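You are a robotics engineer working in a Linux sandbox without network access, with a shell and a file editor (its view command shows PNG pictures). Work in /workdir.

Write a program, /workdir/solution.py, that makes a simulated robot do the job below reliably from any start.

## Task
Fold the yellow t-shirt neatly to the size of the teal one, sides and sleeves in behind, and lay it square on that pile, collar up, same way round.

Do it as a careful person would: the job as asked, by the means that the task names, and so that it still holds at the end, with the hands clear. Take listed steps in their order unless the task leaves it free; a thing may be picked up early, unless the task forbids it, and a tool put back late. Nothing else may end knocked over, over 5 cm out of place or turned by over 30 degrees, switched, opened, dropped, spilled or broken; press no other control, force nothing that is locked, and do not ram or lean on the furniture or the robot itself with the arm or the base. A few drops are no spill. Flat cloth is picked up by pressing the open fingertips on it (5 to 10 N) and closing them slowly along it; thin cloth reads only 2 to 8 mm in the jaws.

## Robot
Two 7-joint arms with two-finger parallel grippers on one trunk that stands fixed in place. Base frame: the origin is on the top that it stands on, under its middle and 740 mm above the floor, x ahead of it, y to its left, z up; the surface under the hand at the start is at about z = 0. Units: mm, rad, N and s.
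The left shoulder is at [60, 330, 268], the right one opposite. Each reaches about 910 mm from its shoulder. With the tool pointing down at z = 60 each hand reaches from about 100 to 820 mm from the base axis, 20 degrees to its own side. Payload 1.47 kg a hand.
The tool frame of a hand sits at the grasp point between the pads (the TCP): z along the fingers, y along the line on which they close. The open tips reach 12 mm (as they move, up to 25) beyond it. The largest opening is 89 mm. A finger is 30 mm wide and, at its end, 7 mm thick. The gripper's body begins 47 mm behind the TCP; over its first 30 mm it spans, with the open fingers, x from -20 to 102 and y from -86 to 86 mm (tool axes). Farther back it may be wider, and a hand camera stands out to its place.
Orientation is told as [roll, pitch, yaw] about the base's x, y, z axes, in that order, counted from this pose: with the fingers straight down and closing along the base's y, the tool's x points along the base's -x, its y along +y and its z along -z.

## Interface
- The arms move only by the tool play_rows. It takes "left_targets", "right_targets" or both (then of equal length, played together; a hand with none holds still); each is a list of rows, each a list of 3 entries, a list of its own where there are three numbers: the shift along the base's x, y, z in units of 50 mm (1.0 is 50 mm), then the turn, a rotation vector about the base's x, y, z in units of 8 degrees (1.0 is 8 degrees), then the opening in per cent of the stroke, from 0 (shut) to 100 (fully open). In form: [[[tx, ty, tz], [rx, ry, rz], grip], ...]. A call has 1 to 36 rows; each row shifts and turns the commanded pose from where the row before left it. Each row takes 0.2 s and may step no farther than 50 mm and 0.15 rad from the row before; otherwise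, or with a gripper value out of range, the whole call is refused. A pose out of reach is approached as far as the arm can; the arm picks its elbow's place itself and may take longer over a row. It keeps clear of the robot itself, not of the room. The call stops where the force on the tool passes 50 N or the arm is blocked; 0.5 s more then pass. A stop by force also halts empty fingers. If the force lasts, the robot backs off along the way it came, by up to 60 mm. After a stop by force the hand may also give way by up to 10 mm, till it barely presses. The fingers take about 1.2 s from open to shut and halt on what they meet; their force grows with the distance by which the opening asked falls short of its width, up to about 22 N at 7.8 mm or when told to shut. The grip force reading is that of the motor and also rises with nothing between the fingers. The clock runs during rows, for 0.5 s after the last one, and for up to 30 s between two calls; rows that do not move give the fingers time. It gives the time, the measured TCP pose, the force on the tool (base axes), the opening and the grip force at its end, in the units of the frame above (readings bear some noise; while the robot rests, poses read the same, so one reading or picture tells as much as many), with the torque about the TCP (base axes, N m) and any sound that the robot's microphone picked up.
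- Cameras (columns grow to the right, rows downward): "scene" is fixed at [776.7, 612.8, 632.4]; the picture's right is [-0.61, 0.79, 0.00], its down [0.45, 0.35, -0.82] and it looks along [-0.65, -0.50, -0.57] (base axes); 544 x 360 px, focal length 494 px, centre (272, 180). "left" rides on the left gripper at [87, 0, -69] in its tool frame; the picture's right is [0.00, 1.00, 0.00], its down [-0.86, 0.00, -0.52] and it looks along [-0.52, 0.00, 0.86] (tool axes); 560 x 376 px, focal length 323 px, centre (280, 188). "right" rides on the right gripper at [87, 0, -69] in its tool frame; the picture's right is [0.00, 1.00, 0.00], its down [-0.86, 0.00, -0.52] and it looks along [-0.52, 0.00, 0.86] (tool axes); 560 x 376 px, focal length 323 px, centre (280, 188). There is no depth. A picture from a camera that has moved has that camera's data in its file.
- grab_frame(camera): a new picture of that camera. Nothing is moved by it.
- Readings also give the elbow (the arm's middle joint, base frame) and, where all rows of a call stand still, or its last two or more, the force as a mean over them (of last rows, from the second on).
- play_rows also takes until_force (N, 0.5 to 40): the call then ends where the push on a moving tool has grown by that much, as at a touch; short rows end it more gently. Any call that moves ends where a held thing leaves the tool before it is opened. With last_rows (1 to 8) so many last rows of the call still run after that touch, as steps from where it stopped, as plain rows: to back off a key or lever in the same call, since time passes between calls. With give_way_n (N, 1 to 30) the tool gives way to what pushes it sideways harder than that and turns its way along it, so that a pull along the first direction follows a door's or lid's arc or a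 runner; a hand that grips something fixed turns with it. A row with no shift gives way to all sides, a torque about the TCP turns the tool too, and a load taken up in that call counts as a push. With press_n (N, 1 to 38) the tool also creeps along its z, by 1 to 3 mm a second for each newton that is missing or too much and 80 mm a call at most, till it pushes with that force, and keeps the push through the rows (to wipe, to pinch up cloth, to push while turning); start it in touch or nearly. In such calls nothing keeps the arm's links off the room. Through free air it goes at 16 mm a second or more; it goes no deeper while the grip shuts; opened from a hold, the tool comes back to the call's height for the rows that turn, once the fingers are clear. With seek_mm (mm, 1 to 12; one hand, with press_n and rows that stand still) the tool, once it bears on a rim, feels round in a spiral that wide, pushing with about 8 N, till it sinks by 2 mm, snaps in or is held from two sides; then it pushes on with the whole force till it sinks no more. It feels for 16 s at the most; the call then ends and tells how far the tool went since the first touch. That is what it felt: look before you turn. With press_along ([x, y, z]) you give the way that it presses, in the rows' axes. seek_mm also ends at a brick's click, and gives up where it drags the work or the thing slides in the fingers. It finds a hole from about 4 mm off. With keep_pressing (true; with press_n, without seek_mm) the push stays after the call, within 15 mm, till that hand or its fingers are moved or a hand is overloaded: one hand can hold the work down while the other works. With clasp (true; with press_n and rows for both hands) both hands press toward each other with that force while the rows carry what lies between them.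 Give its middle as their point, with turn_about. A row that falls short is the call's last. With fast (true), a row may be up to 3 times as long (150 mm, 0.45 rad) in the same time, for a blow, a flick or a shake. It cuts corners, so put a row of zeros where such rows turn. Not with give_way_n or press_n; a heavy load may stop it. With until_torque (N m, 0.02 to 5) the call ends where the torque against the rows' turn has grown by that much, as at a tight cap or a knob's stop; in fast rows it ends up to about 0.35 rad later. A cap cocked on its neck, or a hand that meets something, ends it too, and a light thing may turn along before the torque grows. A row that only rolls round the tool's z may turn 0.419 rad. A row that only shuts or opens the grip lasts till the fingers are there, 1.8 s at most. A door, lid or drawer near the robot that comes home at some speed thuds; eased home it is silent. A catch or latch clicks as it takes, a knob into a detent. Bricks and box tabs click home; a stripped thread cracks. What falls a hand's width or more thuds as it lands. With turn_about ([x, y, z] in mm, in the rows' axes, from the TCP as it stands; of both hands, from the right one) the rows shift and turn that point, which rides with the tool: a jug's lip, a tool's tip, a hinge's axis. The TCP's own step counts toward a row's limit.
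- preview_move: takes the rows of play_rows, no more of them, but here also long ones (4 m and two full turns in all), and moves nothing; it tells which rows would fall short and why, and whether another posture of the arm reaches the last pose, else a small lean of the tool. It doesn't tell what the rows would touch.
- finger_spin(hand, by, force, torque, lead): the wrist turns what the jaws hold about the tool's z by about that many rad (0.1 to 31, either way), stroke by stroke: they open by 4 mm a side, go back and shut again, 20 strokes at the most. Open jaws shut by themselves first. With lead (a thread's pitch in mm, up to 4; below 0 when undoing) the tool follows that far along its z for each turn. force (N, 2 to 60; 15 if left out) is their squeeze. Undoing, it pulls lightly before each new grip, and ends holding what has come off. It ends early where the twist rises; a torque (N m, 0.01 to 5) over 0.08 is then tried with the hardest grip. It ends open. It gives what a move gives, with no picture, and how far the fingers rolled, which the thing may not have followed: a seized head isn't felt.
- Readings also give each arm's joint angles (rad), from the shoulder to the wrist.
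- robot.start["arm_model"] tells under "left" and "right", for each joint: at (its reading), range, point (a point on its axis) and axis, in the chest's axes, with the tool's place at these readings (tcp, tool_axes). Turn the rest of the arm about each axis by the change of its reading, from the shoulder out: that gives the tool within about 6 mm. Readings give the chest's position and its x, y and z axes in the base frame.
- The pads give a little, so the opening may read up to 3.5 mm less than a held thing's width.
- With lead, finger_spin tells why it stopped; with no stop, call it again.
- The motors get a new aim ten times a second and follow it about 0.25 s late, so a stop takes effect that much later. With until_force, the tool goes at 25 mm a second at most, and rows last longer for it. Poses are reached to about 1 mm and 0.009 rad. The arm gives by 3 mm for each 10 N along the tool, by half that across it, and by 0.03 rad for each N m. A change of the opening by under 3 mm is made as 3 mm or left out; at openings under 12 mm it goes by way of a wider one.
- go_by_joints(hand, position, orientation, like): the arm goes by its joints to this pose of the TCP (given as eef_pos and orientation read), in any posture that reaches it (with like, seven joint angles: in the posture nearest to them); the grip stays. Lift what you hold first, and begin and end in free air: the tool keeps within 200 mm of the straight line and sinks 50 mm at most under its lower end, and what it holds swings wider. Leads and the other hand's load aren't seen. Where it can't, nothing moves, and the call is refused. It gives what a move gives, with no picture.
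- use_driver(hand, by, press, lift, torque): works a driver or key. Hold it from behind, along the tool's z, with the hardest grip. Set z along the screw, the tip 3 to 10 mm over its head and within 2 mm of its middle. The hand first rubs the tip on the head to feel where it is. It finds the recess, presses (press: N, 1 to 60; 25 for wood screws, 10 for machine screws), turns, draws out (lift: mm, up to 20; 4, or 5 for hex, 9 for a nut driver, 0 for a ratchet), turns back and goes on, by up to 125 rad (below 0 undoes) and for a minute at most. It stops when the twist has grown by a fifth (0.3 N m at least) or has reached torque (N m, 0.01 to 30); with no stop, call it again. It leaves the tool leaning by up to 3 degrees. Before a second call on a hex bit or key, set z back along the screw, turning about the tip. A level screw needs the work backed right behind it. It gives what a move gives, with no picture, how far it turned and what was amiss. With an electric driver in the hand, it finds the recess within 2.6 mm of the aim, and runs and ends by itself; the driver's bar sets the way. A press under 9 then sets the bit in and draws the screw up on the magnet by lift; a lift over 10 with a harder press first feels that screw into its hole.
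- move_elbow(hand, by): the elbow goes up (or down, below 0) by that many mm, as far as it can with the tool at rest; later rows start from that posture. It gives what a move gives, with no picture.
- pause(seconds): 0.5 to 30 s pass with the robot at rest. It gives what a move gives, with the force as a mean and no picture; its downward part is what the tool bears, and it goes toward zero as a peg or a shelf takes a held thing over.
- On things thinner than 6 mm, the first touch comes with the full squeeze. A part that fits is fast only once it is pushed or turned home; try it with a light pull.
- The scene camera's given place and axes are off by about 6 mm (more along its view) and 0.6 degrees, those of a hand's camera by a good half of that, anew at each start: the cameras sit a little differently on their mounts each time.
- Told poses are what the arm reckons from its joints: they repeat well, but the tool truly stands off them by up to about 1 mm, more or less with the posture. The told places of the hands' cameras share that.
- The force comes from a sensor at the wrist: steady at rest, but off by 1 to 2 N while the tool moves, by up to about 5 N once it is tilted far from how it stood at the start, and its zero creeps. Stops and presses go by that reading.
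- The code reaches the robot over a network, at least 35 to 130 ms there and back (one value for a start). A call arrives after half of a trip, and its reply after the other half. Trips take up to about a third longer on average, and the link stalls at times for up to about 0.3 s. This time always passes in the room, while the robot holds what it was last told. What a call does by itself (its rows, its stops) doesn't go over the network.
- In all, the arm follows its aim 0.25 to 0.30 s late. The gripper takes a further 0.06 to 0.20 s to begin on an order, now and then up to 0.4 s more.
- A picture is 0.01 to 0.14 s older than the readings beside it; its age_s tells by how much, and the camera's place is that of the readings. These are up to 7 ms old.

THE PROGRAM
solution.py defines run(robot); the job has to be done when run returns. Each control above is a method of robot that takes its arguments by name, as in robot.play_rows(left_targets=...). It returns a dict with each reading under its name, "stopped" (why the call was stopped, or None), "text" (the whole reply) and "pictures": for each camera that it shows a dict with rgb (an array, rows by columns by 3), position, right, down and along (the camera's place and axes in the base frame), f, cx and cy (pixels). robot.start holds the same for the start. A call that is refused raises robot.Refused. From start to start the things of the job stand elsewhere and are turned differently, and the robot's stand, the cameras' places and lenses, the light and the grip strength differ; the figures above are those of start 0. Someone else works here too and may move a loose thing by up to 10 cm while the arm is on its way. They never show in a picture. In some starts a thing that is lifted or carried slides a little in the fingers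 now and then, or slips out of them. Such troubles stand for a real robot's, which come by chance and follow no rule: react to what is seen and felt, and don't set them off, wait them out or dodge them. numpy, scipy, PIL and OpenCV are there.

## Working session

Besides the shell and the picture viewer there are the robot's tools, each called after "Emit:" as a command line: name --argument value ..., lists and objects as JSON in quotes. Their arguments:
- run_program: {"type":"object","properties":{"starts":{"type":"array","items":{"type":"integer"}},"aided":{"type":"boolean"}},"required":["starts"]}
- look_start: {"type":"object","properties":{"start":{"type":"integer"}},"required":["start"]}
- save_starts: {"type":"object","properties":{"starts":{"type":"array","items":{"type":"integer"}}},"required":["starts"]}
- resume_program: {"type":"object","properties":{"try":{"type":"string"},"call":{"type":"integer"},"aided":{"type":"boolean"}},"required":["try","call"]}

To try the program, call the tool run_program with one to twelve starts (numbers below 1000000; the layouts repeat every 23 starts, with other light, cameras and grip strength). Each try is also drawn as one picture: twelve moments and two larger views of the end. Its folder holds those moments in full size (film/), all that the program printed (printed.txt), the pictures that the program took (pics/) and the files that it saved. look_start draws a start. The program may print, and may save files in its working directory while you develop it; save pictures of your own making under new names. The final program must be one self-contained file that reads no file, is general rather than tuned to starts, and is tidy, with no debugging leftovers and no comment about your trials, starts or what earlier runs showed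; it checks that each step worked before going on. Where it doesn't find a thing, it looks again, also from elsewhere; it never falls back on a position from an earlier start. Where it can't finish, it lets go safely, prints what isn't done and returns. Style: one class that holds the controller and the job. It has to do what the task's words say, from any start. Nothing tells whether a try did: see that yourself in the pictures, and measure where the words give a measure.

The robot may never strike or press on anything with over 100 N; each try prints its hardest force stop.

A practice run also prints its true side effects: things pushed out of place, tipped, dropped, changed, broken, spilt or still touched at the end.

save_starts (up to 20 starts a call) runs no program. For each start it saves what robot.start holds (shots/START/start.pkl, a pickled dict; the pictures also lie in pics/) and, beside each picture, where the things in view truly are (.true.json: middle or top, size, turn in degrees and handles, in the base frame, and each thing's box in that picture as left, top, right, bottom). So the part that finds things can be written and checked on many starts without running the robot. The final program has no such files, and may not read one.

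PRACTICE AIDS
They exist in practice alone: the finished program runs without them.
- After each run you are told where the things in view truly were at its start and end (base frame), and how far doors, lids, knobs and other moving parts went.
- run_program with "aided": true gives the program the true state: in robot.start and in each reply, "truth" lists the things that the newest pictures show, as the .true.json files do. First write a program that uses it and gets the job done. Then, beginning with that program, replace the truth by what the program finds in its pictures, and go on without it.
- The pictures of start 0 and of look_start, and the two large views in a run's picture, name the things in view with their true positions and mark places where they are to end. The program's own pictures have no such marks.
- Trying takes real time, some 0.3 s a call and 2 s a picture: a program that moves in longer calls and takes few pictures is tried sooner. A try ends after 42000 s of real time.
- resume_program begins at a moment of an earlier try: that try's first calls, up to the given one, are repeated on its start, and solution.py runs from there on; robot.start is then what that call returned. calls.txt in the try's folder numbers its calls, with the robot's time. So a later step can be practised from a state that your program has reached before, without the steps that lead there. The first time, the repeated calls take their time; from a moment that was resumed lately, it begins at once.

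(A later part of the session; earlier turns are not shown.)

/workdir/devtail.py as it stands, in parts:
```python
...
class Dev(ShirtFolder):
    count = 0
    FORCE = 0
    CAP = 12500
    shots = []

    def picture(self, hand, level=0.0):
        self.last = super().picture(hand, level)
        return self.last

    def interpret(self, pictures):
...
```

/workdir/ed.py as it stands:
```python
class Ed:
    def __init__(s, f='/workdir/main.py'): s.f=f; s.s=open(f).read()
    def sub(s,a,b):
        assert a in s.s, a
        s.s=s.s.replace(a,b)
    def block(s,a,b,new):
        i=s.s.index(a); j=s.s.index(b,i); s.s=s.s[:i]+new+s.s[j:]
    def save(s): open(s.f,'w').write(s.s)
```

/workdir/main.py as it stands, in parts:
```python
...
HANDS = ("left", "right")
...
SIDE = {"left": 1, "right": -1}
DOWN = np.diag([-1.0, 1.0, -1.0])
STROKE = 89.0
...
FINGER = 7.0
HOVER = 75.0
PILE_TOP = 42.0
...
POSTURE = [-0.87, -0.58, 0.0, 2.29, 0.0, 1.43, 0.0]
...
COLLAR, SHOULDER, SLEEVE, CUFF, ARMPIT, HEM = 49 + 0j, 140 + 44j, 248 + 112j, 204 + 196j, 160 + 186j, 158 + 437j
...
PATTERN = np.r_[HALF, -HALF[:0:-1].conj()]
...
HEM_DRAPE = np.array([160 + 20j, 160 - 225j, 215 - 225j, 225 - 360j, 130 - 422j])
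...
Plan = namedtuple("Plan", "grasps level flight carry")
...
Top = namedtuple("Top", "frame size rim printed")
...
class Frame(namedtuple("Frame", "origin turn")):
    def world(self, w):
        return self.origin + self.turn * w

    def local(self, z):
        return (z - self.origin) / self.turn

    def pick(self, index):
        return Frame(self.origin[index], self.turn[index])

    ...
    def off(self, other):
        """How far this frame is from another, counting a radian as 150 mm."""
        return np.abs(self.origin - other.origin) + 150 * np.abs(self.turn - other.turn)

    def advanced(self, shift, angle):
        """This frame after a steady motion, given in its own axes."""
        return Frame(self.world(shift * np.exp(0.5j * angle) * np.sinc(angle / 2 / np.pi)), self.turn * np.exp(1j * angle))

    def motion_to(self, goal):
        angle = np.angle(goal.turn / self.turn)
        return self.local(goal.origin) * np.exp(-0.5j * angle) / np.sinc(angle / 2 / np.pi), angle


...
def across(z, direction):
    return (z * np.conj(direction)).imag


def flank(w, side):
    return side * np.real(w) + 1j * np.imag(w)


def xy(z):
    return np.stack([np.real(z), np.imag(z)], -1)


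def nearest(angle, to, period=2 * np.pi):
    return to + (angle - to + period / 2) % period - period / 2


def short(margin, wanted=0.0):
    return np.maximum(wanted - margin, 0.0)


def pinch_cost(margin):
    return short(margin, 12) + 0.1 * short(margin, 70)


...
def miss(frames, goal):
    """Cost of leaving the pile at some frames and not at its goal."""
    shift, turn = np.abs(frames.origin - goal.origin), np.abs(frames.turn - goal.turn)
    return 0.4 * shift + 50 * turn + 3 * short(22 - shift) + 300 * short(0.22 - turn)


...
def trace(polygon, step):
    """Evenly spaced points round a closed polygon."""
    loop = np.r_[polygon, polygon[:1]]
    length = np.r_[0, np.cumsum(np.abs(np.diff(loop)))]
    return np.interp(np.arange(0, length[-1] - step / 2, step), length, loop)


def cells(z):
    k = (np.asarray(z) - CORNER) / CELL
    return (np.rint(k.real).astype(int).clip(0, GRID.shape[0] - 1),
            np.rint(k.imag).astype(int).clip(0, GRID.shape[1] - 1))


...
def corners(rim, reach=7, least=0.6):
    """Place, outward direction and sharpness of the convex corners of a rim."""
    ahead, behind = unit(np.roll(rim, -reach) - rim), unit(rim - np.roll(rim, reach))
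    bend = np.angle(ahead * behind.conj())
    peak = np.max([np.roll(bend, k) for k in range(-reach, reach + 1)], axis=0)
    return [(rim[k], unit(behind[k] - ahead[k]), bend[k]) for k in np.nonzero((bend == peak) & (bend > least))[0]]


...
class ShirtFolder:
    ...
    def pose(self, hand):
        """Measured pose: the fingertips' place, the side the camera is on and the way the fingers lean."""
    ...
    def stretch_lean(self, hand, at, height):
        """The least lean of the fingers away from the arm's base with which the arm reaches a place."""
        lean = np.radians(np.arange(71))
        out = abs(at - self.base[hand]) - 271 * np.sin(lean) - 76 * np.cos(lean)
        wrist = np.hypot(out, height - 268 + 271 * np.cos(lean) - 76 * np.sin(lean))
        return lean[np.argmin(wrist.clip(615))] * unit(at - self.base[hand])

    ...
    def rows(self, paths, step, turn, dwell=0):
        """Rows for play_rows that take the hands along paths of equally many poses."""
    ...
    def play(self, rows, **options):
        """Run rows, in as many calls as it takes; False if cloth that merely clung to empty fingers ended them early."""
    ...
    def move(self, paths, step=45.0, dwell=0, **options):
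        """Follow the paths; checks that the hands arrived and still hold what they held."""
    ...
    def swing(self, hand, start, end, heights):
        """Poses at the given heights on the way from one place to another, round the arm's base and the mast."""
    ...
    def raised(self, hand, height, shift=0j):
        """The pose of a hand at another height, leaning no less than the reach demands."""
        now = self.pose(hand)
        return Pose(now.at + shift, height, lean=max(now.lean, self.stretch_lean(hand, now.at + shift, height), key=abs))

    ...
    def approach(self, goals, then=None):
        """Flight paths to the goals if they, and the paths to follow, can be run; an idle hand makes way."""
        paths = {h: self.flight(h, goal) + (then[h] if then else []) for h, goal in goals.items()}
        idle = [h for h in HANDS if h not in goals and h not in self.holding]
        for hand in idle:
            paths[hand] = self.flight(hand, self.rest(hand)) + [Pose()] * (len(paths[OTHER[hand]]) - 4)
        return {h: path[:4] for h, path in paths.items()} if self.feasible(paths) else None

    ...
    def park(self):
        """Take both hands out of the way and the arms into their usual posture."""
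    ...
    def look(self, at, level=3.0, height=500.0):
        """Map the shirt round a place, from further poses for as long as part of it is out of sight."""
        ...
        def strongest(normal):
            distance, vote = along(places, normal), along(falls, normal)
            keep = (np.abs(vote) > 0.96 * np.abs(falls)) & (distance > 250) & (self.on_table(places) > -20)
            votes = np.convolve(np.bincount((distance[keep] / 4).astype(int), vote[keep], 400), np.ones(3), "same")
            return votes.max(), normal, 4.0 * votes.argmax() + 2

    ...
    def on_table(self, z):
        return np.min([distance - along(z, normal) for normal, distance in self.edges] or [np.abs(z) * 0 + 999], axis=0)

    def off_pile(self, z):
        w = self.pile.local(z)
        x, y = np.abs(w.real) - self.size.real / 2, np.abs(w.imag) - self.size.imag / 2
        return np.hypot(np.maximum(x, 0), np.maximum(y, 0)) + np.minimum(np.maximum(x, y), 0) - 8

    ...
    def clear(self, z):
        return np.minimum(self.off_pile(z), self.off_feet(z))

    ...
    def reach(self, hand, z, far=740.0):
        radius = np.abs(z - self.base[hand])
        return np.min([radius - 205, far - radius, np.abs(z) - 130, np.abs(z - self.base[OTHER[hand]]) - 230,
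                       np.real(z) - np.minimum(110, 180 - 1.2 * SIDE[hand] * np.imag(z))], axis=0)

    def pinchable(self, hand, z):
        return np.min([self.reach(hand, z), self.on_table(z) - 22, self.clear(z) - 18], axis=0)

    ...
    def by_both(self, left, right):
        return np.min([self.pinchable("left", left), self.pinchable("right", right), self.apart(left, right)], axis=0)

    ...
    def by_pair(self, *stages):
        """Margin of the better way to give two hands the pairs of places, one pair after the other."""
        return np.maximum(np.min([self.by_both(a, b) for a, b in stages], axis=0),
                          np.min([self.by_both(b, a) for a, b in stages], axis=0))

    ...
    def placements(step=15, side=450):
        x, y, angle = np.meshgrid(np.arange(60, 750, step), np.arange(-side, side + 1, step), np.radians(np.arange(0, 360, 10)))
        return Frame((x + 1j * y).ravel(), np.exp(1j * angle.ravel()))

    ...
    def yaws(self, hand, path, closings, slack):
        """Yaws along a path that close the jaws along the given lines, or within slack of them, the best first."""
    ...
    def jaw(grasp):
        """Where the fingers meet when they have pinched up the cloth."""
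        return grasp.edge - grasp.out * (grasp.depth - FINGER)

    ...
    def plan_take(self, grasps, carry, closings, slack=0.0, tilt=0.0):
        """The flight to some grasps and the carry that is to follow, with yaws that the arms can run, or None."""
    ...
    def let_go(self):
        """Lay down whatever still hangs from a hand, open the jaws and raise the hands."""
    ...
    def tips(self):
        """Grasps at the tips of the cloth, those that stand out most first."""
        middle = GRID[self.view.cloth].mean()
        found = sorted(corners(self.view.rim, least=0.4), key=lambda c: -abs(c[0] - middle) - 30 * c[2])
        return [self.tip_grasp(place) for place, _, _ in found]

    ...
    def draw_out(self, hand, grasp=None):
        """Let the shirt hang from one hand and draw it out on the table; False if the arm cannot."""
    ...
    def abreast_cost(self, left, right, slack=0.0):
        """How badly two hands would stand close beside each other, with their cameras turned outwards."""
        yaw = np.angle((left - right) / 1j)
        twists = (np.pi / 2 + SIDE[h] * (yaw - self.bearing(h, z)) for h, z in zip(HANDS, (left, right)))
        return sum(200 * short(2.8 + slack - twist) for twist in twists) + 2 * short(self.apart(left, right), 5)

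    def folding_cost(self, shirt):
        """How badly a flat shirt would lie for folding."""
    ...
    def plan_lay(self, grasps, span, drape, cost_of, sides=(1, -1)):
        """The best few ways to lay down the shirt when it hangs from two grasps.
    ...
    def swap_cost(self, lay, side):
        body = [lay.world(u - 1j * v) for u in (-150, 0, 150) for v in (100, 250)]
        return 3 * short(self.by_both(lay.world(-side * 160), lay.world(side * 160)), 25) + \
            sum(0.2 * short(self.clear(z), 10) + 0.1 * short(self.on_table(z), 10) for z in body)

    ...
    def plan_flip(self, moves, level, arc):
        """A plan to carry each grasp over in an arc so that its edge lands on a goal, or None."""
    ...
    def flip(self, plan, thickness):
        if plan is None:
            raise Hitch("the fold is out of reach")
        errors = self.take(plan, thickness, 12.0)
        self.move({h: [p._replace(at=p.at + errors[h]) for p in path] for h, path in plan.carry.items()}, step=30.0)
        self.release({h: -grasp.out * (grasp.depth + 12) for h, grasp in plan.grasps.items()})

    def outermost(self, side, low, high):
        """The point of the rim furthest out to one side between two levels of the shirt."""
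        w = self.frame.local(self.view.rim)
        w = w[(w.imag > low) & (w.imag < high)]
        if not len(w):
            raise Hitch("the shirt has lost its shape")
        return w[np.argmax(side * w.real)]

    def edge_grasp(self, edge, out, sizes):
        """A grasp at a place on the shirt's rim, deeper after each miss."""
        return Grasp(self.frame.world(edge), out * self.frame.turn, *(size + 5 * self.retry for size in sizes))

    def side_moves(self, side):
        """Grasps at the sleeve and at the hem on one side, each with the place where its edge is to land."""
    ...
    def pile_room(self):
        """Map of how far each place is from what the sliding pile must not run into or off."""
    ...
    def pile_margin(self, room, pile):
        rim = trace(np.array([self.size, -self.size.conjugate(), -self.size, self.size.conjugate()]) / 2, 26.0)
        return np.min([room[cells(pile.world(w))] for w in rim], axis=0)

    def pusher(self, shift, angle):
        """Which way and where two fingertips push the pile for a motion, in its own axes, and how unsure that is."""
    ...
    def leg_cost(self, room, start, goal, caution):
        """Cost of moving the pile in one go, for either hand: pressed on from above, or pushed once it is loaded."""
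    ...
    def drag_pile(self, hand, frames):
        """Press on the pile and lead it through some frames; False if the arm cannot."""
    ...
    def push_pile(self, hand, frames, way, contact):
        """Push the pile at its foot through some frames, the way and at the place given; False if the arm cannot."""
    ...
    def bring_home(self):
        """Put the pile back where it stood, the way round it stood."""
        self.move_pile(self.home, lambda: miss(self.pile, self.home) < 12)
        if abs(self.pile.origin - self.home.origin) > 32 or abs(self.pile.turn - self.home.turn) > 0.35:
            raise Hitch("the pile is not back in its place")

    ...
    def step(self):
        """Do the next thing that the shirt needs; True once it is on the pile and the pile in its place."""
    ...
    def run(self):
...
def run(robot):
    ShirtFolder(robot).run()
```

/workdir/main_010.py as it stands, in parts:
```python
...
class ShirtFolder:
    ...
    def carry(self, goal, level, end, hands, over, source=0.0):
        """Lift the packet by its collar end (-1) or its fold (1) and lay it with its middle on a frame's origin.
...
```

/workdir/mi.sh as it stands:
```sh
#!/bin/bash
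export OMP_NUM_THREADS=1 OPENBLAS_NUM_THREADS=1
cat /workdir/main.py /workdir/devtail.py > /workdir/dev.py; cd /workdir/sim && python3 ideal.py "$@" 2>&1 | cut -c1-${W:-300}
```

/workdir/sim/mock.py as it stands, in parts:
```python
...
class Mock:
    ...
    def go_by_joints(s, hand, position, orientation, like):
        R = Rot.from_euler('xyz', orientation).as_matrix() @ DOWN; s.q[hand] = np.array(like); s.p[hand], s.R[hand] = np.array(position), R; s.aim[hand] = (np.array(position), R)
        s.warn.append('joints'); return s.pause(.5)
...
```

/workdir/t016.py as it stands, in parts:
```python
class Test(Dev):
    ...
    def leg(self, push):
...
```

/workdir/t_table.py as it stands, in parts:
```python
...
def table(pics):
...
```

```bash
cd /workdir && cp main.py main_017ref.py && cat > /tmp/e3.py <<'E'
import sys,re; sys.path.insert(0,'/workdir')
from ed import Ed
e=Ed()
def S(a,b):
    assert e.s.count(a)==1,(e.s.count(a),a)
    e.sub(a,b)

S('''        return Frame(self.world(shift * np.exp(0.5j * angle) * np.sinc(angle / 2 / np.pi)), self.turn * np.exp(1j * angle))
''','''        chord = shift * np.exp(0.5j * angle) * np.sinc(angle / 2 / np.pi)
        return Frame(self.world(chord), self.turn * np.exp(1j * angle))
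''')
S('''    def motion_to(self, goal):
''','''    def motion_to(self, goal):
        """The steady motion, as shift and angle, that takes this frame to another."""
''')
S('''class Frame(namedtuple("Frame", "origin turn")):
''','''class Frame(namedtuple("Frame", "origin turn")):
    """A place and a direction on the table, or arrays of them."""

''')
S('''def flank(w, side):
''','''def flank(w, side):
    """A place on the shirt, mirrored if side is -1."""
''')
S('''def nearest(angle, to, period=2 * np.pi):
''','''def nearest(angle, to, period=2 * np.pi):
    """An angle, changed by whole periods to lie near another."""
''')
S('''def short(margin, wanted=0.0):
''','''def short(margin, wanted=0.0):
    """By how much a margin falls short of what is wanted."""
''')
S('''def cells(z):
''','''def cells(z):
    """Rows and columns of places in a map of the table."""
''')
e.block('''    PRESS = 7.0''','''    def __init__''','''    """Drives the two arms and does the job one step at a time, with a look at the result after each step."""

    PATIENCE = 1800.0            # s, after which the job is given up
    REFOLDS = 2                  # how often a shirt that lies badly on the pile is folded anew
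    MISFIT = 45.0                # largest error in the outline of a partly folded shirt
    FLAW = 22.0                  # largest error in the edges of the shirt on the pile

    PINCH_PRESS = 7.0            # N
    CORNER_GRASP = (34.0, 50.0)  # the inner finger's depth in the cloth, and the gap of the jaws
    SIDE_GRASP = (20.0, 34.0)
    HEM_GRASP = (24.0, 40.0)
    PACKET_GRASP = (45.0, 62.0)

    SIDE_ARC, HALF_ARC = 0.33, 0.3    # height of a folding stroke as a share of its length
    SIDE_ALLOW, HALF_ALLOW = 3.0, 6.0  # cloth taken up by a crease

    PACKET_INSET = 24.0          # distance of the grasps from the sides of the folded shirt
    PACKET_TILT = 0.12           # lean of the fingers that take it
    PACKET_PEEL = 110.0          # how far the hands go towards the collar as they lift it
    PACKET_SWING = 1.5           # largest turn while it is carried
    PACKET_DRAG = 15.0           # how far it is drawn over the pile to straighten it
    PACKET_DROP = 22.0           # height above the pile at which it is let go

    SLIDE_PRESS = 18.0           # N, so that the shirts of the pile slide as one
    PUSH_LEAN = 0.08             # nearly upright fingers do not wedge under the pile
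    PUSH_HEIGHT = -7.0           # leaves the open fingertips just above the table
    GYRATION = 140.0             # how strongly the pushed pile resists turning

''')
for a,b in (('PRESS','PINCH_PRESS'),('ARC','SIDE_ARC'),('ALLOW','SIDE_ALLOW'),('INSET','PACKET_INSET'),('TILT','PACKET_TILT'),('PEEL','PACKET_PEEL'),('SWING','PACKET_SWING'),('DRAG','PACKET_DRAG'),('DROP','PACKET_DROP')):
    e.s=re.sub(r'self\.%s\b'%a,'self.'+b,e.s)
S('self.PARITY','40'); S('self.PACKET_TRUST','5.0'); S(' * self.PACKET_WIPE',' * 0.7')
e.block('''        self.holding = set()
        self.edges''','''    # ------------------------------------------------------------------ moving''','''        self.holding = set()
        self.edges = []          # outward normal and distance of each edge of the table

        self.pile = None         # frame of the pile
        self.size = None
        self.home = None         # frame of the pile where it belongs
        self.touched = False     # whether the robot may have moved the pile since it was last measured
        self.barred = []         # moves of the pile that the arms could not make

        self.view = None         # latest map of the shirt
        self.spot = None         # where to look for it
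        self.ends = []           # where the hands last let go of it
        self.frame = None        # its frame, once it is recognised
        self.unfit = []          # frames in which it could not be folded
        self.folds = []
        self.stacked = False
        self.seat = None         # motion from the stacked shirt's frame to the pile's
        self.neat = False

        self.draws = self.lays = self.swaps = self.restarts = self.refolds = self.retry = 0
        self.attempts = []

''')
S('"""Run rows, in as many calls as it takes; False if cloth that merely clung to empty fingers ended them early."""','"""Run rows, in as many calls as it takes; False if cloth that merely clung to empty fingers ended them."""')
S('''            return self.move({h: path[detour.sum(axis=0).argmin() + 1:] for h, path in poses.items()}, step, dwell, **options)
''','''            reached = detour.sum(axis=0).argmin()
            return self.move({h: path[reached + 1:] for h, path in poses.items()}, step, dwell, **options)
''')
S('''        return Pose(now.at + shift, height, lean=max(now.lean, self.stretch_lean(hand, now.at + shift, height), key=abs))
''','''        at = now.at + shift
        return Pose(at, height, lean=max(now.lean, self.stretch_lean(hand, at, height), key=abs))
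''')
S('''                with contextlib.suppress(self.robot.Refused):
                    self.state = self.robot.go_by_joints(hand=hand, position=place.tolist(), like=POSTURE,
                                                         orientation=Rotation.from_matrix(turn @ DOWN).as_euler("xyz").tolist())
''','''                angles = Rotation.from_matrix(turn @ DOWN).as_euler("xyz")
                with contextlib.suppress(self.robot.Refused):
                    self.state = self.robot.go_by_joints(hand=hand, position=place.tolist(),
                                                         orientation=angles.tolist(), like=POSTURE)
''')
S('''        return cv2.remap(rgb, columns, rows, cv2.INTER_LINEAR) + 4, cv2.remap(free, columns, rows, cv2.INTER_LINEAR) > 0.99
''','''        rgb, free = (cv2.remap(image, columns, rows, cv2.INTER_LINEAR) for image in (rgb, free))
        return rgb + 4, free > 0.99
''')
S('''        _, normal, distance = max((strongest(np.exp(1j * a)) for a in np.radians(np.arange(-120, 121))), key=lambda e: e[0])
''','''        lines = [strongest(np.exp(1j * angle)) for angle in np.radians(np.arange(-120, 121))]
        _, normal, distance = max(lines, key=lambda line: line[0])
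''')
S('''            return Top(Frame(middle, turn * 1j ** quarter), complex(*(size[::-1] if quarter % 2 else size)), rim, printed)
''','''            size = complex(*(size[::-1] if quarter % 2 else size))
            return Top(Frame(middle, turn * 1j ** quarter), size, rim, printed)
''')
S('''                self.home = Frame(self.home.origin + self.pile.origin - before.origin, self.home.turn * self.pile.turn / before.turn)
''','''                self.home = Frame(self.home.origin + self.pile.origin - before.origin,
                                  self.home.turn * self.pile.turn / before.turn)
''')
S('"""Score and frame of the best fit of the pattern: to all the cloth, or to what lies behind the ends let go last."""','"""Score and frame of the pattern\'s best fit: to all the cloth, or to what lies behind the ends let go."""')
S('''        best = (-np.inf, None)
        for (place, out, _), (corner, bisector, _) in itertools.product(corners(view.rim), corners(trace(PATTERN, 4.0), least=1.1)):
''','''        best, landmarks = (-np.inf, None), corners(trace(PATTERN, 4.0), least=1.1)
        for (place, out, _), (corner, bisector, _) in itertools.product(corners(view.rim), landmarks):
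''')
S('''                score = max(score, agree[across(rim - ends[0], line) > 25].sum() - missing[across(spots - ends[0], line) > 50].sum())
''','''                agree, missing = agree[across(rim - ends[0], line) > 25], missing[across(spots - ends[0], line) > 50]
                score = max(score, agree.sum() - missing.sum())
''')
S('''        return short(np.min([self.off_pile(frame.world(w)) for w in np.r_[rim, (rim[::4] + rim.mean()) / 2]], axis=0), 10)
''','''        points = np.r_[rim, (rim[::4] + rim.mean()) / 2]
        return short(np.min([self.off_pile(frame.world(w)) for w in points], axis=0), 10)
''')
S('''        x, y, angle = np.meshgrid(np.arange(60, 750, step), np.arange(-side, side + 1, step), np.radians(np.arange(0, 360, 10)))
        return Frame((x + 1j * y).ravel(), np.exp(1j * angle.ravel()))
''','''        """Frames all over the table before the robot, turned every way."""
        x, y, angle = combinations(np.arange(60, 750, step), np.arange(-side, side + 1, step), np.arange(0, 360, 10))
        return Frame(x + 1j * y, np.exp(1j * np.radians(angle)))
''')
S('''def best_few(''','''def combinations(*axes):
    return [axis.ravel() for axis in np.meshgrid(*axes)]


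def best_few(''')
S('''        return [bearings + np.r_[t[0], np.clip(t[1:], -limit, limit)] for t in twists if abs(t[0]) < 3.0 and np.abs(t).max() < 3.0 + slack]
''','''        return [bearings + np.r_[t[0], np.clip(t[1:], -limit, limit)]
                for t in twists if abs(t[0]) < 3.0 and np.abs(t).max() < 3.0 + slack]
''')
e.block('''        paths = {h: [Pose(g.edge + g.out''','''            turned = {h''','''        paths, yaws = {}, []
        for hand, (edge, out, depth, gap) in grasps.items():
            first = Pose(edge + out * (gap / 2 + FINGER / 2 - depth), level, lean=-out * tilt if tilt else None, gap=gap)
            paths[hand] = [first] + carry.get(hand, [])
            yaws.append(self.yaws(hand, paths[hand], [out] + closings.get(hand, []), slack))
        for choice in itertools.product(*yaws):
''')
S('''zip(paths[h], yaws)] for h, yaws in zip(grasps, choice)}''','''zip(paths[h], chain)] for h, chain in zip(grasps, choice)}''')
S('''                return Plan(grasps, level, flight, {h: [p._replace(gap=0.0) for p in path[1:]] for h, path in turned.items()})
''','''                shut = {h: [p._replace(gap=0.0) for p in path[1:]] for h, path in turned.items()}
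                return Plan(grasps, level, flight, shut)
''')
S('"""Fly to the grasps, correct them from close by as far as that can be trusted, and pinch; gives the corrections."""','"""Fly to the grasps, correct them from close by, by no more than trust, and pinch; gives the corrections."""')
S('''        self.move({h: [flight[h][-1]._replace(at=flight[h][-1].at + errors[h], height=level + thickness + rest) for rest in (25, 12, 4, 0)]
                   for h in grasps})
''','''        above = {h: flight[h][-1]._replace(at=flight[h][-1].at + errors[h]) for h in grasps}
        self.move({h: [above[h]._replace(height=level + thickness + rest) for rest in (25, 12, 4, 0)] for h in grasps})
''')
S('''            self.play({h: [[[0, 0, 0], [0, 0, 0], float(self.gap[h] / STROKE * 100)]] * 4 for h in hands}, press_n=force)
''','''            self.play({h: [row(self.gap[h])] * 4 for h in hands}, press_n=force)
''')
S('''                rows[hand] = [[(np.r_[xy(-grasp.out * sweep), rise] / 50).tolist(), [0, 0, 0], float(gap / STROKE * 100)]
                              for gap, rise in zip(gaps[1:], rises)] + [[[0, 0, 0], [0, 0, 0], 0]] * 2
''','''                rows[hand] = [row(gap, np.r_[xy(-grasp.out * sweep), rise]) for gap, rise in zip(gaps[1:], rises)]
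                rows[hand] += [row(0.0)] * 2
''')
S('''                rows[h].append([((place - last[h][0]) / 50).tolist(), (spin / 8).tolist(), float(b.gap / STROKE * 100)])
''','''                rows[h].append(row(b.gap, place - last[h][0], spin))
''')
S('''        return {h: r + [[[0, 0, 0], [0, 0, 0], r[-1][2]]] * dwell for h, r in rows.items()}
''','''        return {h: rows[h] + [row(poses[h][-1].gap)] * dwell for h in paths}
''')
S('''def unit(z):''','''def row(gap, shift=(0, 0, 0), spin=(0, 0, 0)):
    """A row for play_rows from the gap of the jaws and a shift in mm and a rotation vector in degrees."""
    return [np.divide(shift, 50).tolist(), np.divide(spin, 8).tolist(), float(gap / STROKE * 100)]


def unit(z):''')
S('''        row, column = cells(spot)
        maps = [np.pad((2 * view.cloth - 1.0) * view.seen, size)[row:row + 2 * size + 1, column:column + 2 * size + 1]
''','''        top, left = cells(spot)
        maps = [np.pad((2 * view.cloth - 1.0) * view.seen, size)[top:top + 2 * size + 1, left:left + 2 * size + 1]
''')
S('''        self.move({h: [self.raised(h, self.pose(h).height + rise, tab) for rise in (3, HOVER)] for h, tab in tabs.items()}, step=30.0)
''','''        self.move({h: [self.raised(h, self.pose(h).height + rise, tab) for rise in (3, HOVER)]
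                   for h, tab in tabs.items()}, step=30.0)
''')
S('''            path = [Pose(at, max(now.height * (not grasp), 200.0)), Pose(lift, 520.0)] + self.swing(hand, lift, start, (590.0, 590.0))
''','''            path = [Pose(at, 200.0 if grasp else max(now.height, 200.0)), Pose(lift, 520.0)]
            path += self.swing(hand, lift, start, (590.0, 590.0))
''')
S('''        options = [(g, h) for g in wanted + self.tips() for h in sorted(HANDS, key=lambda h: -self.pinchable(h, g.edge))]
''','''        options = [(grasp, hand) for grasp in wanted + self.tips()
                   for hand in sorted(HANDS, key=lambda h: -self.pinchable(h, grasp.edge))]
''')
S('''        if not any(self.plan_take({hand: grasp}, {}, {}) and self.draw_out(hand, grasp) for grasp, hand in options[:12]):
''','''        if not any(self.plan_take({h: grasp}, {}, {}) and self.draw_out(h, grasp) for grasp, h in options[:12]):
''')
S('''            cost += pinch_cost(self.by_pair((tip, end))) + short(self.on_table(tip), 45) + 0.5 * short(self.clear(lay.world(side * 190 - 150j)), 10)
''','''            cost += pinch_cost(self.by_pair((tip, end))) + short(self.on_table(tip), 45)
            cost += 0.5 * short(self.clear(lay.world(side * 190 - 150j)), 10)
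''')
S('''        a, b = lay.world(160 - 325j), lay.world(-160 - 325j)
        return 2 * pinch_cost(self.by_pair((a, b)) - 10) + sum(0.5 * short(self.clear(lay.world(w)), 10) for w in (-160j, 160 - 160j, -160 - 160j, -325j))
''','''        hems = lay.world(160 - 325j), lay.world(-160 - 325j)
        body = [lay.world(w) for w in (-160j, 160 - 160j, -160 - 160j, -325j)]
        return 2 * pinch_cost(self.by_pair(hems) - 10) + sum(0.5 * short(self.clear(z), 10) for z in body)
''')
S('''            stages = [[shirt.world(flank(w, side)) for w in pair] for pair in ((215 + 120j, 145 + 403j), (-10 + 120j, 50 + 403j))]
''','''            stages = [[shirt.world(flank(w, side)) for w in pair]
                      for pair in ((215 + 120j, 145 + 403j), (-10 + 120j, 50 + 403j))]
''')
S('''            cost += self.abreast_cost(left, right, slack) + sum(2 * short(margin(h, z), 12) for h, z in zip(HANDS, (left, right)))
''','''            cost += self.abreast_cost(left, right, slack)
            cost += sum(2 * short(margin(h, z), 12) for h, z in zip(HANDS, (left, right)))
''')
S('''            lay, left, right = Frame(everywhere.origin[keep], everywhere.turn[keep]), left[keep], right[keep]
            cost = 3 * pinch_cost(self.by_both(left, right)) + cost_of(lay) + 0.02 * np.abs(lay.world(-0.5j * length) - 400)
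''','''            lay, left, right = everywhere.pick(keep), left[keep], right[keep]
            cost = 3 * pinch_cost(self.by_both(left, right)) + cost_of(lay)
            cost += 0.02 * np.abs(lay.world(-0.5j * length) - 400)
''')
S('Frame(lay.origin[k], lay.turn[k]), side','lay.pick(k), side')
S('''        keep = self.pinchable(hand, lanes.world(270)) > -30
        lanes = Frame(lanes.origin[keep], lanes.turn[keep])
''','''        lanes = lanes.pick(self.pinchable(hand, lanes.world(270)) > -30)
''')
S('''        half = (np.abs(a) + (np.abs(b) - np.abs(a)) * share) * 0.5j * np.exp(1j * (np.angle(a) + (np.angle(b) - np.angle(a)) * share))
''','''        span, angle = (part(a) + (part(b) - part(a)) * share for part in (np.abs, np.angle))
        half = span * 0.5j * np.exp(1j * angle)
''')
S('''            paths[hand] += [Pose(touch, length - 20), Pose(touch + way * (length - 90), 70.0), Pose(ends[k] - way * 25, 22.0), Pose(ends[k], 7.0)]
''','''            paths[hand] += [Pose(touch, length - 20), Pose(touch + way * (length - 90), 70.0),
                            Pose(ends[k] - way * 25, 22.0), Pose(ends[k], 7.0)]
''')
S('''            self.move({h: [Pose(path[3].at + SIDE[h] * line * spare * 0.8)] for h, path in paths.items()}, until_force=2.5)
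''','''            self.move({h: [Pose(paths[h][3].at + SIDE[h] * line * spare * 0.8)] for h in HANDS}, until_force=2.5)
''')
S('''            flat = self.plan_lay(grasps, span, HEM_DRAPE, lambda lay: self.folding_cost(Frame(lay.world(1j * HEM_DRAPE[-1].imag), lay.turn)))
''','''            flat = self.plan_lay(grasps, span, HEM_DRAPE,
                                 lambda lay: self.folding_cost(lay.advanced(1j * HEM_DRAPE[-1].imag, 0.0)))
''')
S('''                    lays += [lay._replace(cost=lay.cost + flat[0].cost + 10 + 120 * self.swaps, swap=True) for lay in swaps]
''','''                    extra = flat[0].cost + 10 + 120 * self.swaps
                    lays += [lay._replace(cost=lay.cost + extra, swap=True) for lay in swaps]
''')
S('''    def swap_cost(self, lay, side):
''','''    def swap_cost(self, lay, side):
        """How badly a shirt laid out by its hem would lie for each hand to take the other corner."""
''')
S('''        for hands in sorted(itertools.permutations(HANDS, len(moves)),
                            key=lambda hs: -min(self.pinchable(h, z) for h, (g, goal) in zip(hs, moves) for z in (g.edge, goal))):
            grasps, paths = {}, {}
''','''        def margin(hands):
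            return min(self.pinchable(h, z) for h, (grasp, goal) in zip(hands, moves) for z in (grasp.edge, goal))

        for hands in sorted(itertools.permutations(HANDS, len(moves)), key=lambda hands: -margin(hands)):
            grasps, paths = {}, {}
''')
S('''                               for share, rise in ((0.04, 0.3), (0.22, 0.8), (0.5, 1), (0.78, 0.75), (0.96, 0.25), (1, 0))]
''','''                               for share, rise in FOLDING_STROKE]
''')
S('''Pose = namedtuple(''','''# Shares of its length and of its height at the poses of a stroke that folds the cloth over.
FOLDING_STROKE = (0.04, 0.3), (0.22, 0.8), (0.5, 1), (0.78, 0.75), (0.96, 0.25), (1, 0)

Pose = namedtuple(''')
e.block('''    def side_moves(''','''    # ------------------------------------------------------------------ stacking''','''    def side_moves(self, side, inset=0.0):
        """Grasps at the sleeve, so far in from its tip, and at the hem, each with the place where it is to land."""
        crease, moves = side * (self.size.real / 2 + self.SIDE_ALLOW), []
        for low, high, deeper, inward in ((105, 135, 8, inset), (HEM.imag - 38, HEM.imag - 30, 0, 0)):
            edge = self.outermost(side, low, high)
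            inward = max(inward, 1.5 * short(self.on_table(self.frame.world(edge)), 24))
            edge -= side * min(inward, short(150 - side * edge.real))
            grasp = self.edge_grasp(edge, side, np.add(self.SIDE_GRASP, deeper))
            moves.append((grasp, self.frame.world(2 * crease - edge.conjugate())))
        return moves

    def half_moves(self, places):
        """Grasps at the hem, at the given places across it, that fold the shirt to the pile's length."""
        w, crease = self.frame.local(self.view.rim), self.size.imag + self.HALF_ALLOW
        edges = [u + 1j * w[np.abs(w.real - u) < 8].imag.max() for u in places]
        return [(self.edge_grasp(edge, 1j, self.HEM_GRASP), self.frame.world(edge.conjugate() + 2j * crease))
                for edge in edges]

    def plan_side(self, side):
        """A plan to fold one side over with both hands, or None."""
        plans = (self.plan_flip(self.side_moves(side, inset), 13.0, self.SIDE_ARC) for inset in (0, 25, 50))
        return next(filter(None, plans), None)

    def foldable(self):
        """Whether both sleeves lie outside the body and two hands can make all the folds where the shirt lies."""
        if min(side * self.outermost(side, 105, 190).real for side in (1, -1)) < 180 - 5 * self.lays or \\
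                any(self.frame.off(frame) < 15 for frame in self.unfit):
            return False
        half = self.half_moves(np.array([1, -1]) * (self.size.real / 2 - 20))
        if all(self.on_table(grasp.edge) > 12 for side in (1, -1) for grasp, _ in self.side_moves(side)) and \\
                self.plan_side(1) and self.plan_side(-1) and self.plan_flip(half, 13.0, self.SIDE_ARC):
            return True
        self.unfit.append(self.frame)
        return False

    def fold_side(self, side):
        """Fold one side and its sleeve onto the shirt's back: in one go, or else the sleeve first."""
        moves, plan = self.side_moves(side), self.plan_side(side)
        if not plan:
            self.flip(self.plan_flip(moves[:1], 13.0, self.SIDE_ARC), 6.0)
            self.look(self.frame.world(220j))
            self.park()
            plan = self.plan_flip([(self.side_moves(side)[1][0], moves[1][1])], 11.0, self.SIDE_ARC)
        self.flip(plan, 6.0)

    def fold_half(self):
        """Fold the lower half over the upper one."""
        sides = np.array([self.outermost(side, HEM.imag - 45, HEM.imag - 25).real for side in (1, -1)])
        plans = (self.plan_flip(self.half_moves(sides - np.array([inset, -inset])), 20.0, self.HALF_ARC)
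                 for inset in (20, 14, 26))
        self.flip(next(filter(None, plans), None), 11.0)
        self.spot = self.frame.world(115j)

''')
S('''    # ------------------------------------------------------------------ stacking
''','''    # ------------------------------------------------------------------ sliding the pile
''')
S('''    def packet_grasps(self):
        """The grasps at the two corners of the folded shirt's lower end, the length that hangs from them and its whole length."""
''','''    # ------------------------------------------------------------------ stacking

    def packet_grasps(self):
        """Grasps at the lower corners of the folded shirt, the length that hangs from them and its whole length."""
''')
S('''            room = np.minimum(room, CELL * (distance_transform_edt(~self.view.cloth) - distance_transform_edt(self.view.cloth)))
''','''            cloth = self.view.cloth
            room = np.minimum(room, CELL * (distance_transform_edt(~cloth) - distance_transform_edt(cloth)))
''')
S('''        cost = 8 + 0.02 * np.abs(shift) + 4 * np.abs(angle) + np.mean(4 * short(margins, 4) + 0.3 * short(margins, 22), axis=0)
''','''        cost = 8 + 0.02 * np.abs(shift) + 4 * np.abs(angle)
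        cost = cost + np.mean(4 * short(margins, 4) + 0.3 * short(margins, 22), axis=0)
''')
S('''            twists = [[np.angle(-way * frame.turn / (z - self.base[hand])) for z, frame in zip(places[1:], frames)] for hand in HANDS]
''','''            twists = [[np.angle(-way * frame.turn / (z - self.base[hand])) for z, frame in zip(places[1:], frames)]
                      for hand in HANDS]
''')
S('''        reach = np.array([np.min([self.reach(hand, z, 700 if self.stacked else 740) for z in places], axis=0) for hand in HANDS])
''','''        reach = np.min([[self.reach(hand, z, 700 if self.stacked else 740) for z in places] for hand in HANDS], axis=1)
''')
S('''(a.ravel() for a in np.meshgrid(1j ** np.arange(4), np.geomspace(12, 600, 26), *[np.linspace(-1, 1, 9)] * 2))''','''combinations(QUARTERS, np.geomspace(12, 600, 26), *[np.linspace(-1, 1, 9)] * 2)''')
S('''self.edges[0][0] * 1j ** np.arange(4)''','''self.edges[0][0] * QUARTERS''')
S('''CELL = 2.0
''','''QUARTERS = 1j ** np.arange(4)
CELL = 2.0
''')
S('''"""Cost of the best way of up to three legs to a goal for the pile, and the hand and the end of its first leg."""
        near = goal.advanced(*(a.ravel() for a in np.meshgrid([0, 16, -16, 16j, -16j], np.linspace(-0.2, 0.2, 5))))
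''','''"""Cost of the pile's best way of up to three legs to a goal, and the hand and the end of its first leg."""
        near = goal.advanced(*combinations([0, 16, -16, 16j, -16j], np.linspace(-0.2, 0.2, 5)))
''')
S('''        rest, last = (np.minimum(self.leg_cost(room, frames, goal, 0.7).min(axis=0), miss(frames, goal)) for frames in (vias, lasts))
''','''        rest, last = (np.minimum(self.leg_cost(room, frames, goal, 0.7).min(axis=0), miss(frames, goal))
                      for frames in (vias, lasts))
''')
S('''        path = [Pose(at, PILE_TOP - 12, yaw, 0j, STROKE) for at, yaw in zip(places, bearings + twists - (twists.max() + twists.min()) / 2)]
''','''        yaws = bearings + twists - (twists.max() + twists.min()) / 2
        path = [Pose(at, PILE_TOP - 12, yaw, 0j, STROKE) for at, yaw in zip(places, yaws)]
''')
S('''        path = [Pose(at, self.PUSH_HEIGHT, yaw, self.PUSH_LEAN * way * turn, STROKE) for at, yaw, turn in zip(places, yaws, steps.turn)]
        path.append(path[-1]._replace(height=HOVER + 35))
        flight = np.abs(yaws - bearings).max() < 2.97 and self.approach({hand: path[0]._replace(height=HOVER + 35)}, {hand: path})
        if not flight:
            return False
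''','''        if np.abs(yaws - bearings).max() > 2.97:
            return False
        path = [Pose(at, self.PUSH_HEIGHT, yaw, self.PUSH_LEAN * way * turn, STROKE)
                for at, yaw, turn in zip(places, yaws, steps.turn)]
        path.append(path[-1]._replace(height=HOVER + 35))
        flight = self.approach({hand: path[0]._replace(height=HOVER + 35)}, {hand: path})
        if flight is None:
            return False
''')
S('''        done = self.push_pile(hand, frames, *self.pusher(shift, angle)[:2]) if self.stacked else self.drag_pile(hand, frames)
''','''        if self.stacked:
            done = self.push_pile(hand, frames, *self.pusher(shift, angle)[:2])
        else:
            done = self.drag_pile(hand, frames)
''')
S('''        cost = cost_of(places) + 0.03 * np.abs(places.origin - anchor.origin) + 14 * np.abs(np.angle(places.turn / anchor.turn))
        cost += 0.5 * short(self.pile_margin(room, places), 30)
''','''        cost = cost_of(places) + 0.5 * short(self.pile_margin(room, places), 30)
        cost += 0.03 * np.abs(places.origin - self.home.origin) + 14 * np.abs(np.angle(places.turn / self.home.turn))
''')
S('''        room, places, anchor = self.pile_room(), self.placements(20, 800), self.pile if self.stacked else self.home
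''','''        room, places = self.pile_room(), self.placements(20, 800)
''')
S('''        goals = {*best_few(cost, places, 4), *best_few(cost + self.leg_cost(room, self.pile, places, 2.0).min(axis=0), places, 2)}
''','''        direct = cost + self.leg_cost(room, self.pile, places, 2.0).min(axis=0)
        goals = {*best_few(cost, places, 4), *best_few(direct, places, 2)}
''')
S('''        cost = 3 * np.abs(swing) + 100 * short(self.PACKET_SWING - np.abs(swing)) + 0.02 * np.abs(np.mean(starts, axis=0) - np.mean(now))
''','''        cost = 3 * np.abs(swing) + 100 * short(self.PACKET_SWING - np.abs(swing))
        cost += 0.02 * np.abs(np.mean(starts, axis=0) - np.mean(now))
''')
S('''            cost += 2 * (pinch_cost(self.reach("left", left, far)) + pinch_cost(self.reach("right", right, far))) + self.abreast_cost(left, right)
''','''            cost += 2 * (pinch_cost(self.reach("left", left, far)) + pinch_cost(self.reach("right", right, far)))
            cost += self.abreast_cost(left, right)
''')
e.block('''        out, now, top = pair[0].out''','''        order = max((1, -1)''','''        out, now = pair[0].out, [self.jaw(g) for g in pair]
        high, low = PILE_TOP + hang, PILE_TOP + self.PACKET_DROP
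''')
e.block('''            aloft = [middle''','''            closings[hand] = [out, out''','''            aloft = middle + (np.mean(starts) - middle) * shares + (1 - 2 * k) * line * turns
            paths[hand] = [Pose(now[k] - out * 12, 60.0), Pose(peeled[k], hang - 10),
                           Pose(aloft[0], high + 25), Pose(aloft[1], high + 25), Pose(starts[k] + way * 8, high - 5),
                           Pose(ends[k] - way * (30 + self.PACKET_DRAG), low + 50), Pose(ends[k] - way * 8, low + 12),
                           Pose(ends[k], low)]
''')
S('''        middle, line = peeled.mean(), (now[0] - now[1]) / 2
        turns = np.exp(1j * np.angle(way / -out) * np.array([0.5, 1]))
''','''        middle, line, shares = peeled.mean(), (now[0] - now[1]) / 2, np.array([0.5, 1])
        turns = np.exp(1j * np.angle(way / -out) * shares)
''')
S('''            free = (np.abs(w.real) > 145) & (np.abs(w.imag - 115) < 115) & (np.abs(w.real) < 270) & ~np.isin(np.sign(w.real), folds)
''','''            sleeve = (np.abs(w.real) > 145) & (np.abs(w.real) < 270) & (np.abs(w.imag - 115) < 115)
            free = sleeve & ~np.isin(np.sign(w.real), folds)
''')
e.block('''    def run(self):''','''def run(robot):''','''    def run(self):
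        """Work until the job is done, letting go and looking again after each hitch, and tell how it ended."""
        while self.state["time"] < self.PATIENCE:
            try:
                if self.step():
                    self.park()
                    print("The yellow shirt lies folded on the pile." if self.neat else
                          "Not done: the yellow shirt is on the pile, but not neatly.")
                    return
            except Hitch as hitch:
                print(f"Trying again: {hitch}.")
                self.let_go()
        with contextlib.suppress(Hitch):
            if self.pile and not self.stacked:
                self.bring_home()
        self.let_go()
        print("Not done: the pile is not back in its place." if self.stacked else
              "Not done: the yellow shirt does not lie folded on the pile.")


''')
e.save()
E
python3 /tmp/e3.py && awk 'length>120 {print NR": "$0}' main.py; time ./mi.sh "[7,4,22,9]" "" | cut -c1-260
```

```text
727:             first = Pose(edge + out * (gap / 2 + FINGER / 2 - depth), level, lean=-out * tilt if tilt else None, gap=gap)
4 L4 OK   t=386 act=0 prev=58 wall=23 {'off': [13, -11], 'edges': [-7.0, 11.0, -3.0, 2.0], 'neck': [11, 9], 'top': 58, 'red': 1798, 'fill': 0.89, 'ops': 'dLLLfffS'} | The yellow shirt lies folded on the pile. | []
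7 L7 OK   t=420 act=0 prev=64 wall=24 {'off': [2, -1], 'edges': [2.0, 15.0, -5.0, 2.0], 'neck': [23, 8], 'top': 58, 'red': 1798, 'fill': 0.89, 'ops': 'dLLLfffS'} | The yellow shirt lies folded on the pile. | []
9 L9 OK   t=486 act=0 prev=76 wall=27 {'off': [3, 0], 'edges': [-9.0, 8.0, -9.0, -2.0], 'neck': [-7, 2], 'top': 58, 'red': 1803, 'fill': 0.89, 'ops': 'ddLLLLfffS'} | The yellow shirt lies folded on the pile. | []
22 L22 OK   t=846 act=0 prev=229 wall=47 {'off': [6, 0], 'edges': [-12.0, -2.0, 4.0, 4.0], 'neck': [-14, 16], 'top': 58, 'red': 1799, 'fill': 0.91, 'ops': 'ddLLdLLdLLxdLLLfffS'} | The yellow shirt lies folded on the pile. | ['519 the arm would meet the other a
real	1m10.896s
user	1m56.777s
sys	0m1.140s
```

```bash
cd /workdir && cat > /tmp/e4.py <<'E'
import sys,re; sys.path.insert(0,'/workdir')
from ed import Ed
e=Ed()
e.sub('''            first = Pose(edge + out * (gap / 2 + FINGER / 2 - depth), level, lean=-out * tilt if tilt else None, gap=gap)
            paths[hand] = [first] + carry.get(hand, [])
''','''            at = edge + out * (gap / 2 + FINGER / 2 - depth)
            paths[hand] = [Pose(at, level, lean=-out * tilt if tilt else None, gap=gap)] + carry.get(hand, [])
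''')
e.sub("            except Hitch as hitch:\n","            except (Hitch, ValueError, self.robot.Refused) as hitch:\n")
e.save()
E
python3 /tmp/e4.py; cat mk.py; cat > /tmp/force.py <<'E'
src=open('/workdir/main.py').read()+open('/workdir/devtail.py').read().replace('    FORCE = 0','    FORCE = 1')
open('/tmp/force_dev.py','w').write(src)
E
python3 /tmp/force.py; time ./mi.sh "[19,0]" "src='/tmp/force_dev.py'" | cut -c1-300; grep -v "^  #" /tmp/mock/start19/log.txt | grep -v "^  took\|stackplan\|plan span\|legs"| sed 's/size.*found//' | cut -c1-130 | tail -32
```

```text
def make(V, tail=''):
    s=open('main.py').read()+open('devtail.py').read().replace("VARIANT = {}","VARIANT = "+repr(V))+(open(tail).read() if tail else '')
    compile(s,'solution.py','exec'); open('solution.py','w').write(s)
19 L19 OK   t=784 act=0 prev=124 wall=45 {'off': [12, 0], 'edges': [-0.0, 14.0, -9.0, -2.0], 'neck': [0, 2], 'top': 58, 'red': 1794, 'fill': 0.89, 'ops': 'ddLLLfffSddLLLfffS'} | The yellow shirt lies folded on the pile. | []
0 L0 OK   t=887 act=0 prev=156 wall=49 {'off': [6, 1], 'edges': [-9.0, -1.0, -4.0, -1.0], 'neck': [-6, 7], 'top': 58, 'red': 1802, 'fill': 0.92, 'ops': 'dLLLLfffSddLLLxxxLfffS'} | The yellow shirt lies folded on the pile. | []
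NOTE 7 fold had=[1.0] folds=[1.0] misfit=8.47 box=[352.39, 439.55] at (655+61j) -171
  pile (281-562j) yaw 82  True
NOTE 8 fold had=[1.0, -1.0] folds=[1.0, -1.0] misfit=4.84 box=[195.72, 441.84] at (648+63j) -172
  pile (281-562j) yaw 82  True
NOTE 9 fold had=[1.0, -1.0, 0.0] folds=[1.0, -1.0, 0.0] misfit=5.31 box=[195.11, 234.82] at (652+56j) -173
  pile (455-230j) yaw 90  True
NOTE 10 pile low=[-5.6, -13.63] high=[3.6, -5.7] printed=(6.72+49.77j) size=(195.52+238.12j) turn=-1.65 fill=0.93 flaw=13.63 at (4
  edges [(0, 738.0), (90, 482.0)]
  pile (455-230j) yaw 90  False
NOTE 11 spread score=-1676.0 hems=[0.0, 0.0] sleeves=[0.0, 0.0] front=0.0 misfit=inf ends=[] at (480-56j) -28
  pile (456-231j) yaw 90  True
  pile (422-569j) yaw 80  True
NOTE 12 drawn score=403.31 ends=[(669.49-99.5j), (293.33+46j)]
  pile (421-569j) yaw 80  True
NOTE 13 drawn score=485.29 ends=[(503.13+264.23j), (294.67-174j)]
  pile (421-570j) yaw 80  True
NOTE 14 spread score=824.0 hems=[1.0, 0.0] sleeves=[1.0, 1.0] front=1.0 misfit=179.34 ends=[(642.8+129.1j), (407.1-279j)] at (399+
  pile (421-570j) yaw 80  True
NOTE 15 spread score=968.0 hems=[1.0, 1.0] sleeves=[1.0, 1.0] front=0.0 misfit=83.4 ends=[(647.1+166.9j), (492.9-256.9j)] at (685-
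  pile (421-569j) yaw 80  True
NOTE 16 spread score=1600.0 hems=[1.0, 1.0] sleeves=[1.0, 1.0] front=0.0 misfit=3.76 ends=[(264.5+153.9j), (215.5-123.9j)] at (654
  pile (421-569j) yaw 80  True
NOTE 17 fold had=[1.0] folds=[1.0] misfit=7.3 box=[353.2, 440.74] at (655-46j) 171
  pile (421-570j) yaw 80  True
NOTE 18 fold had=[1.0, -1.0] folds=[1.0, -1.0] misfit=9.52 box=[195.37, 445.21] at (655-41j) 172
  pile (421-569j) yaw 80  True
NOTE 19 fold had=[1.0, -1.0, 0.0] folds=[1.0, -1.0, 0.0] misfit=5.8 box=[198.49, 230.81] at (654-44j) 171
  pile (440-249j) yaw 90  True
NOTE 20 pile low=[-14.3, -7.25] high=[-0.57, -5.08] printed=(3.28+53.99j) size=(199.43+230.53j) turn=-0.97 fill=0.93 flaw=14.3 at 
  push True right [440.-249.j 351.+219.j] [90. 83.]
  pile (360+210j) yaw 82  True
NOTE 21 end home=[(351.41+219.43j), (82.85+0j)] at (360+210j) -8
real	0m49.929s
user	1m29.713s
sys	0m0.982s
```

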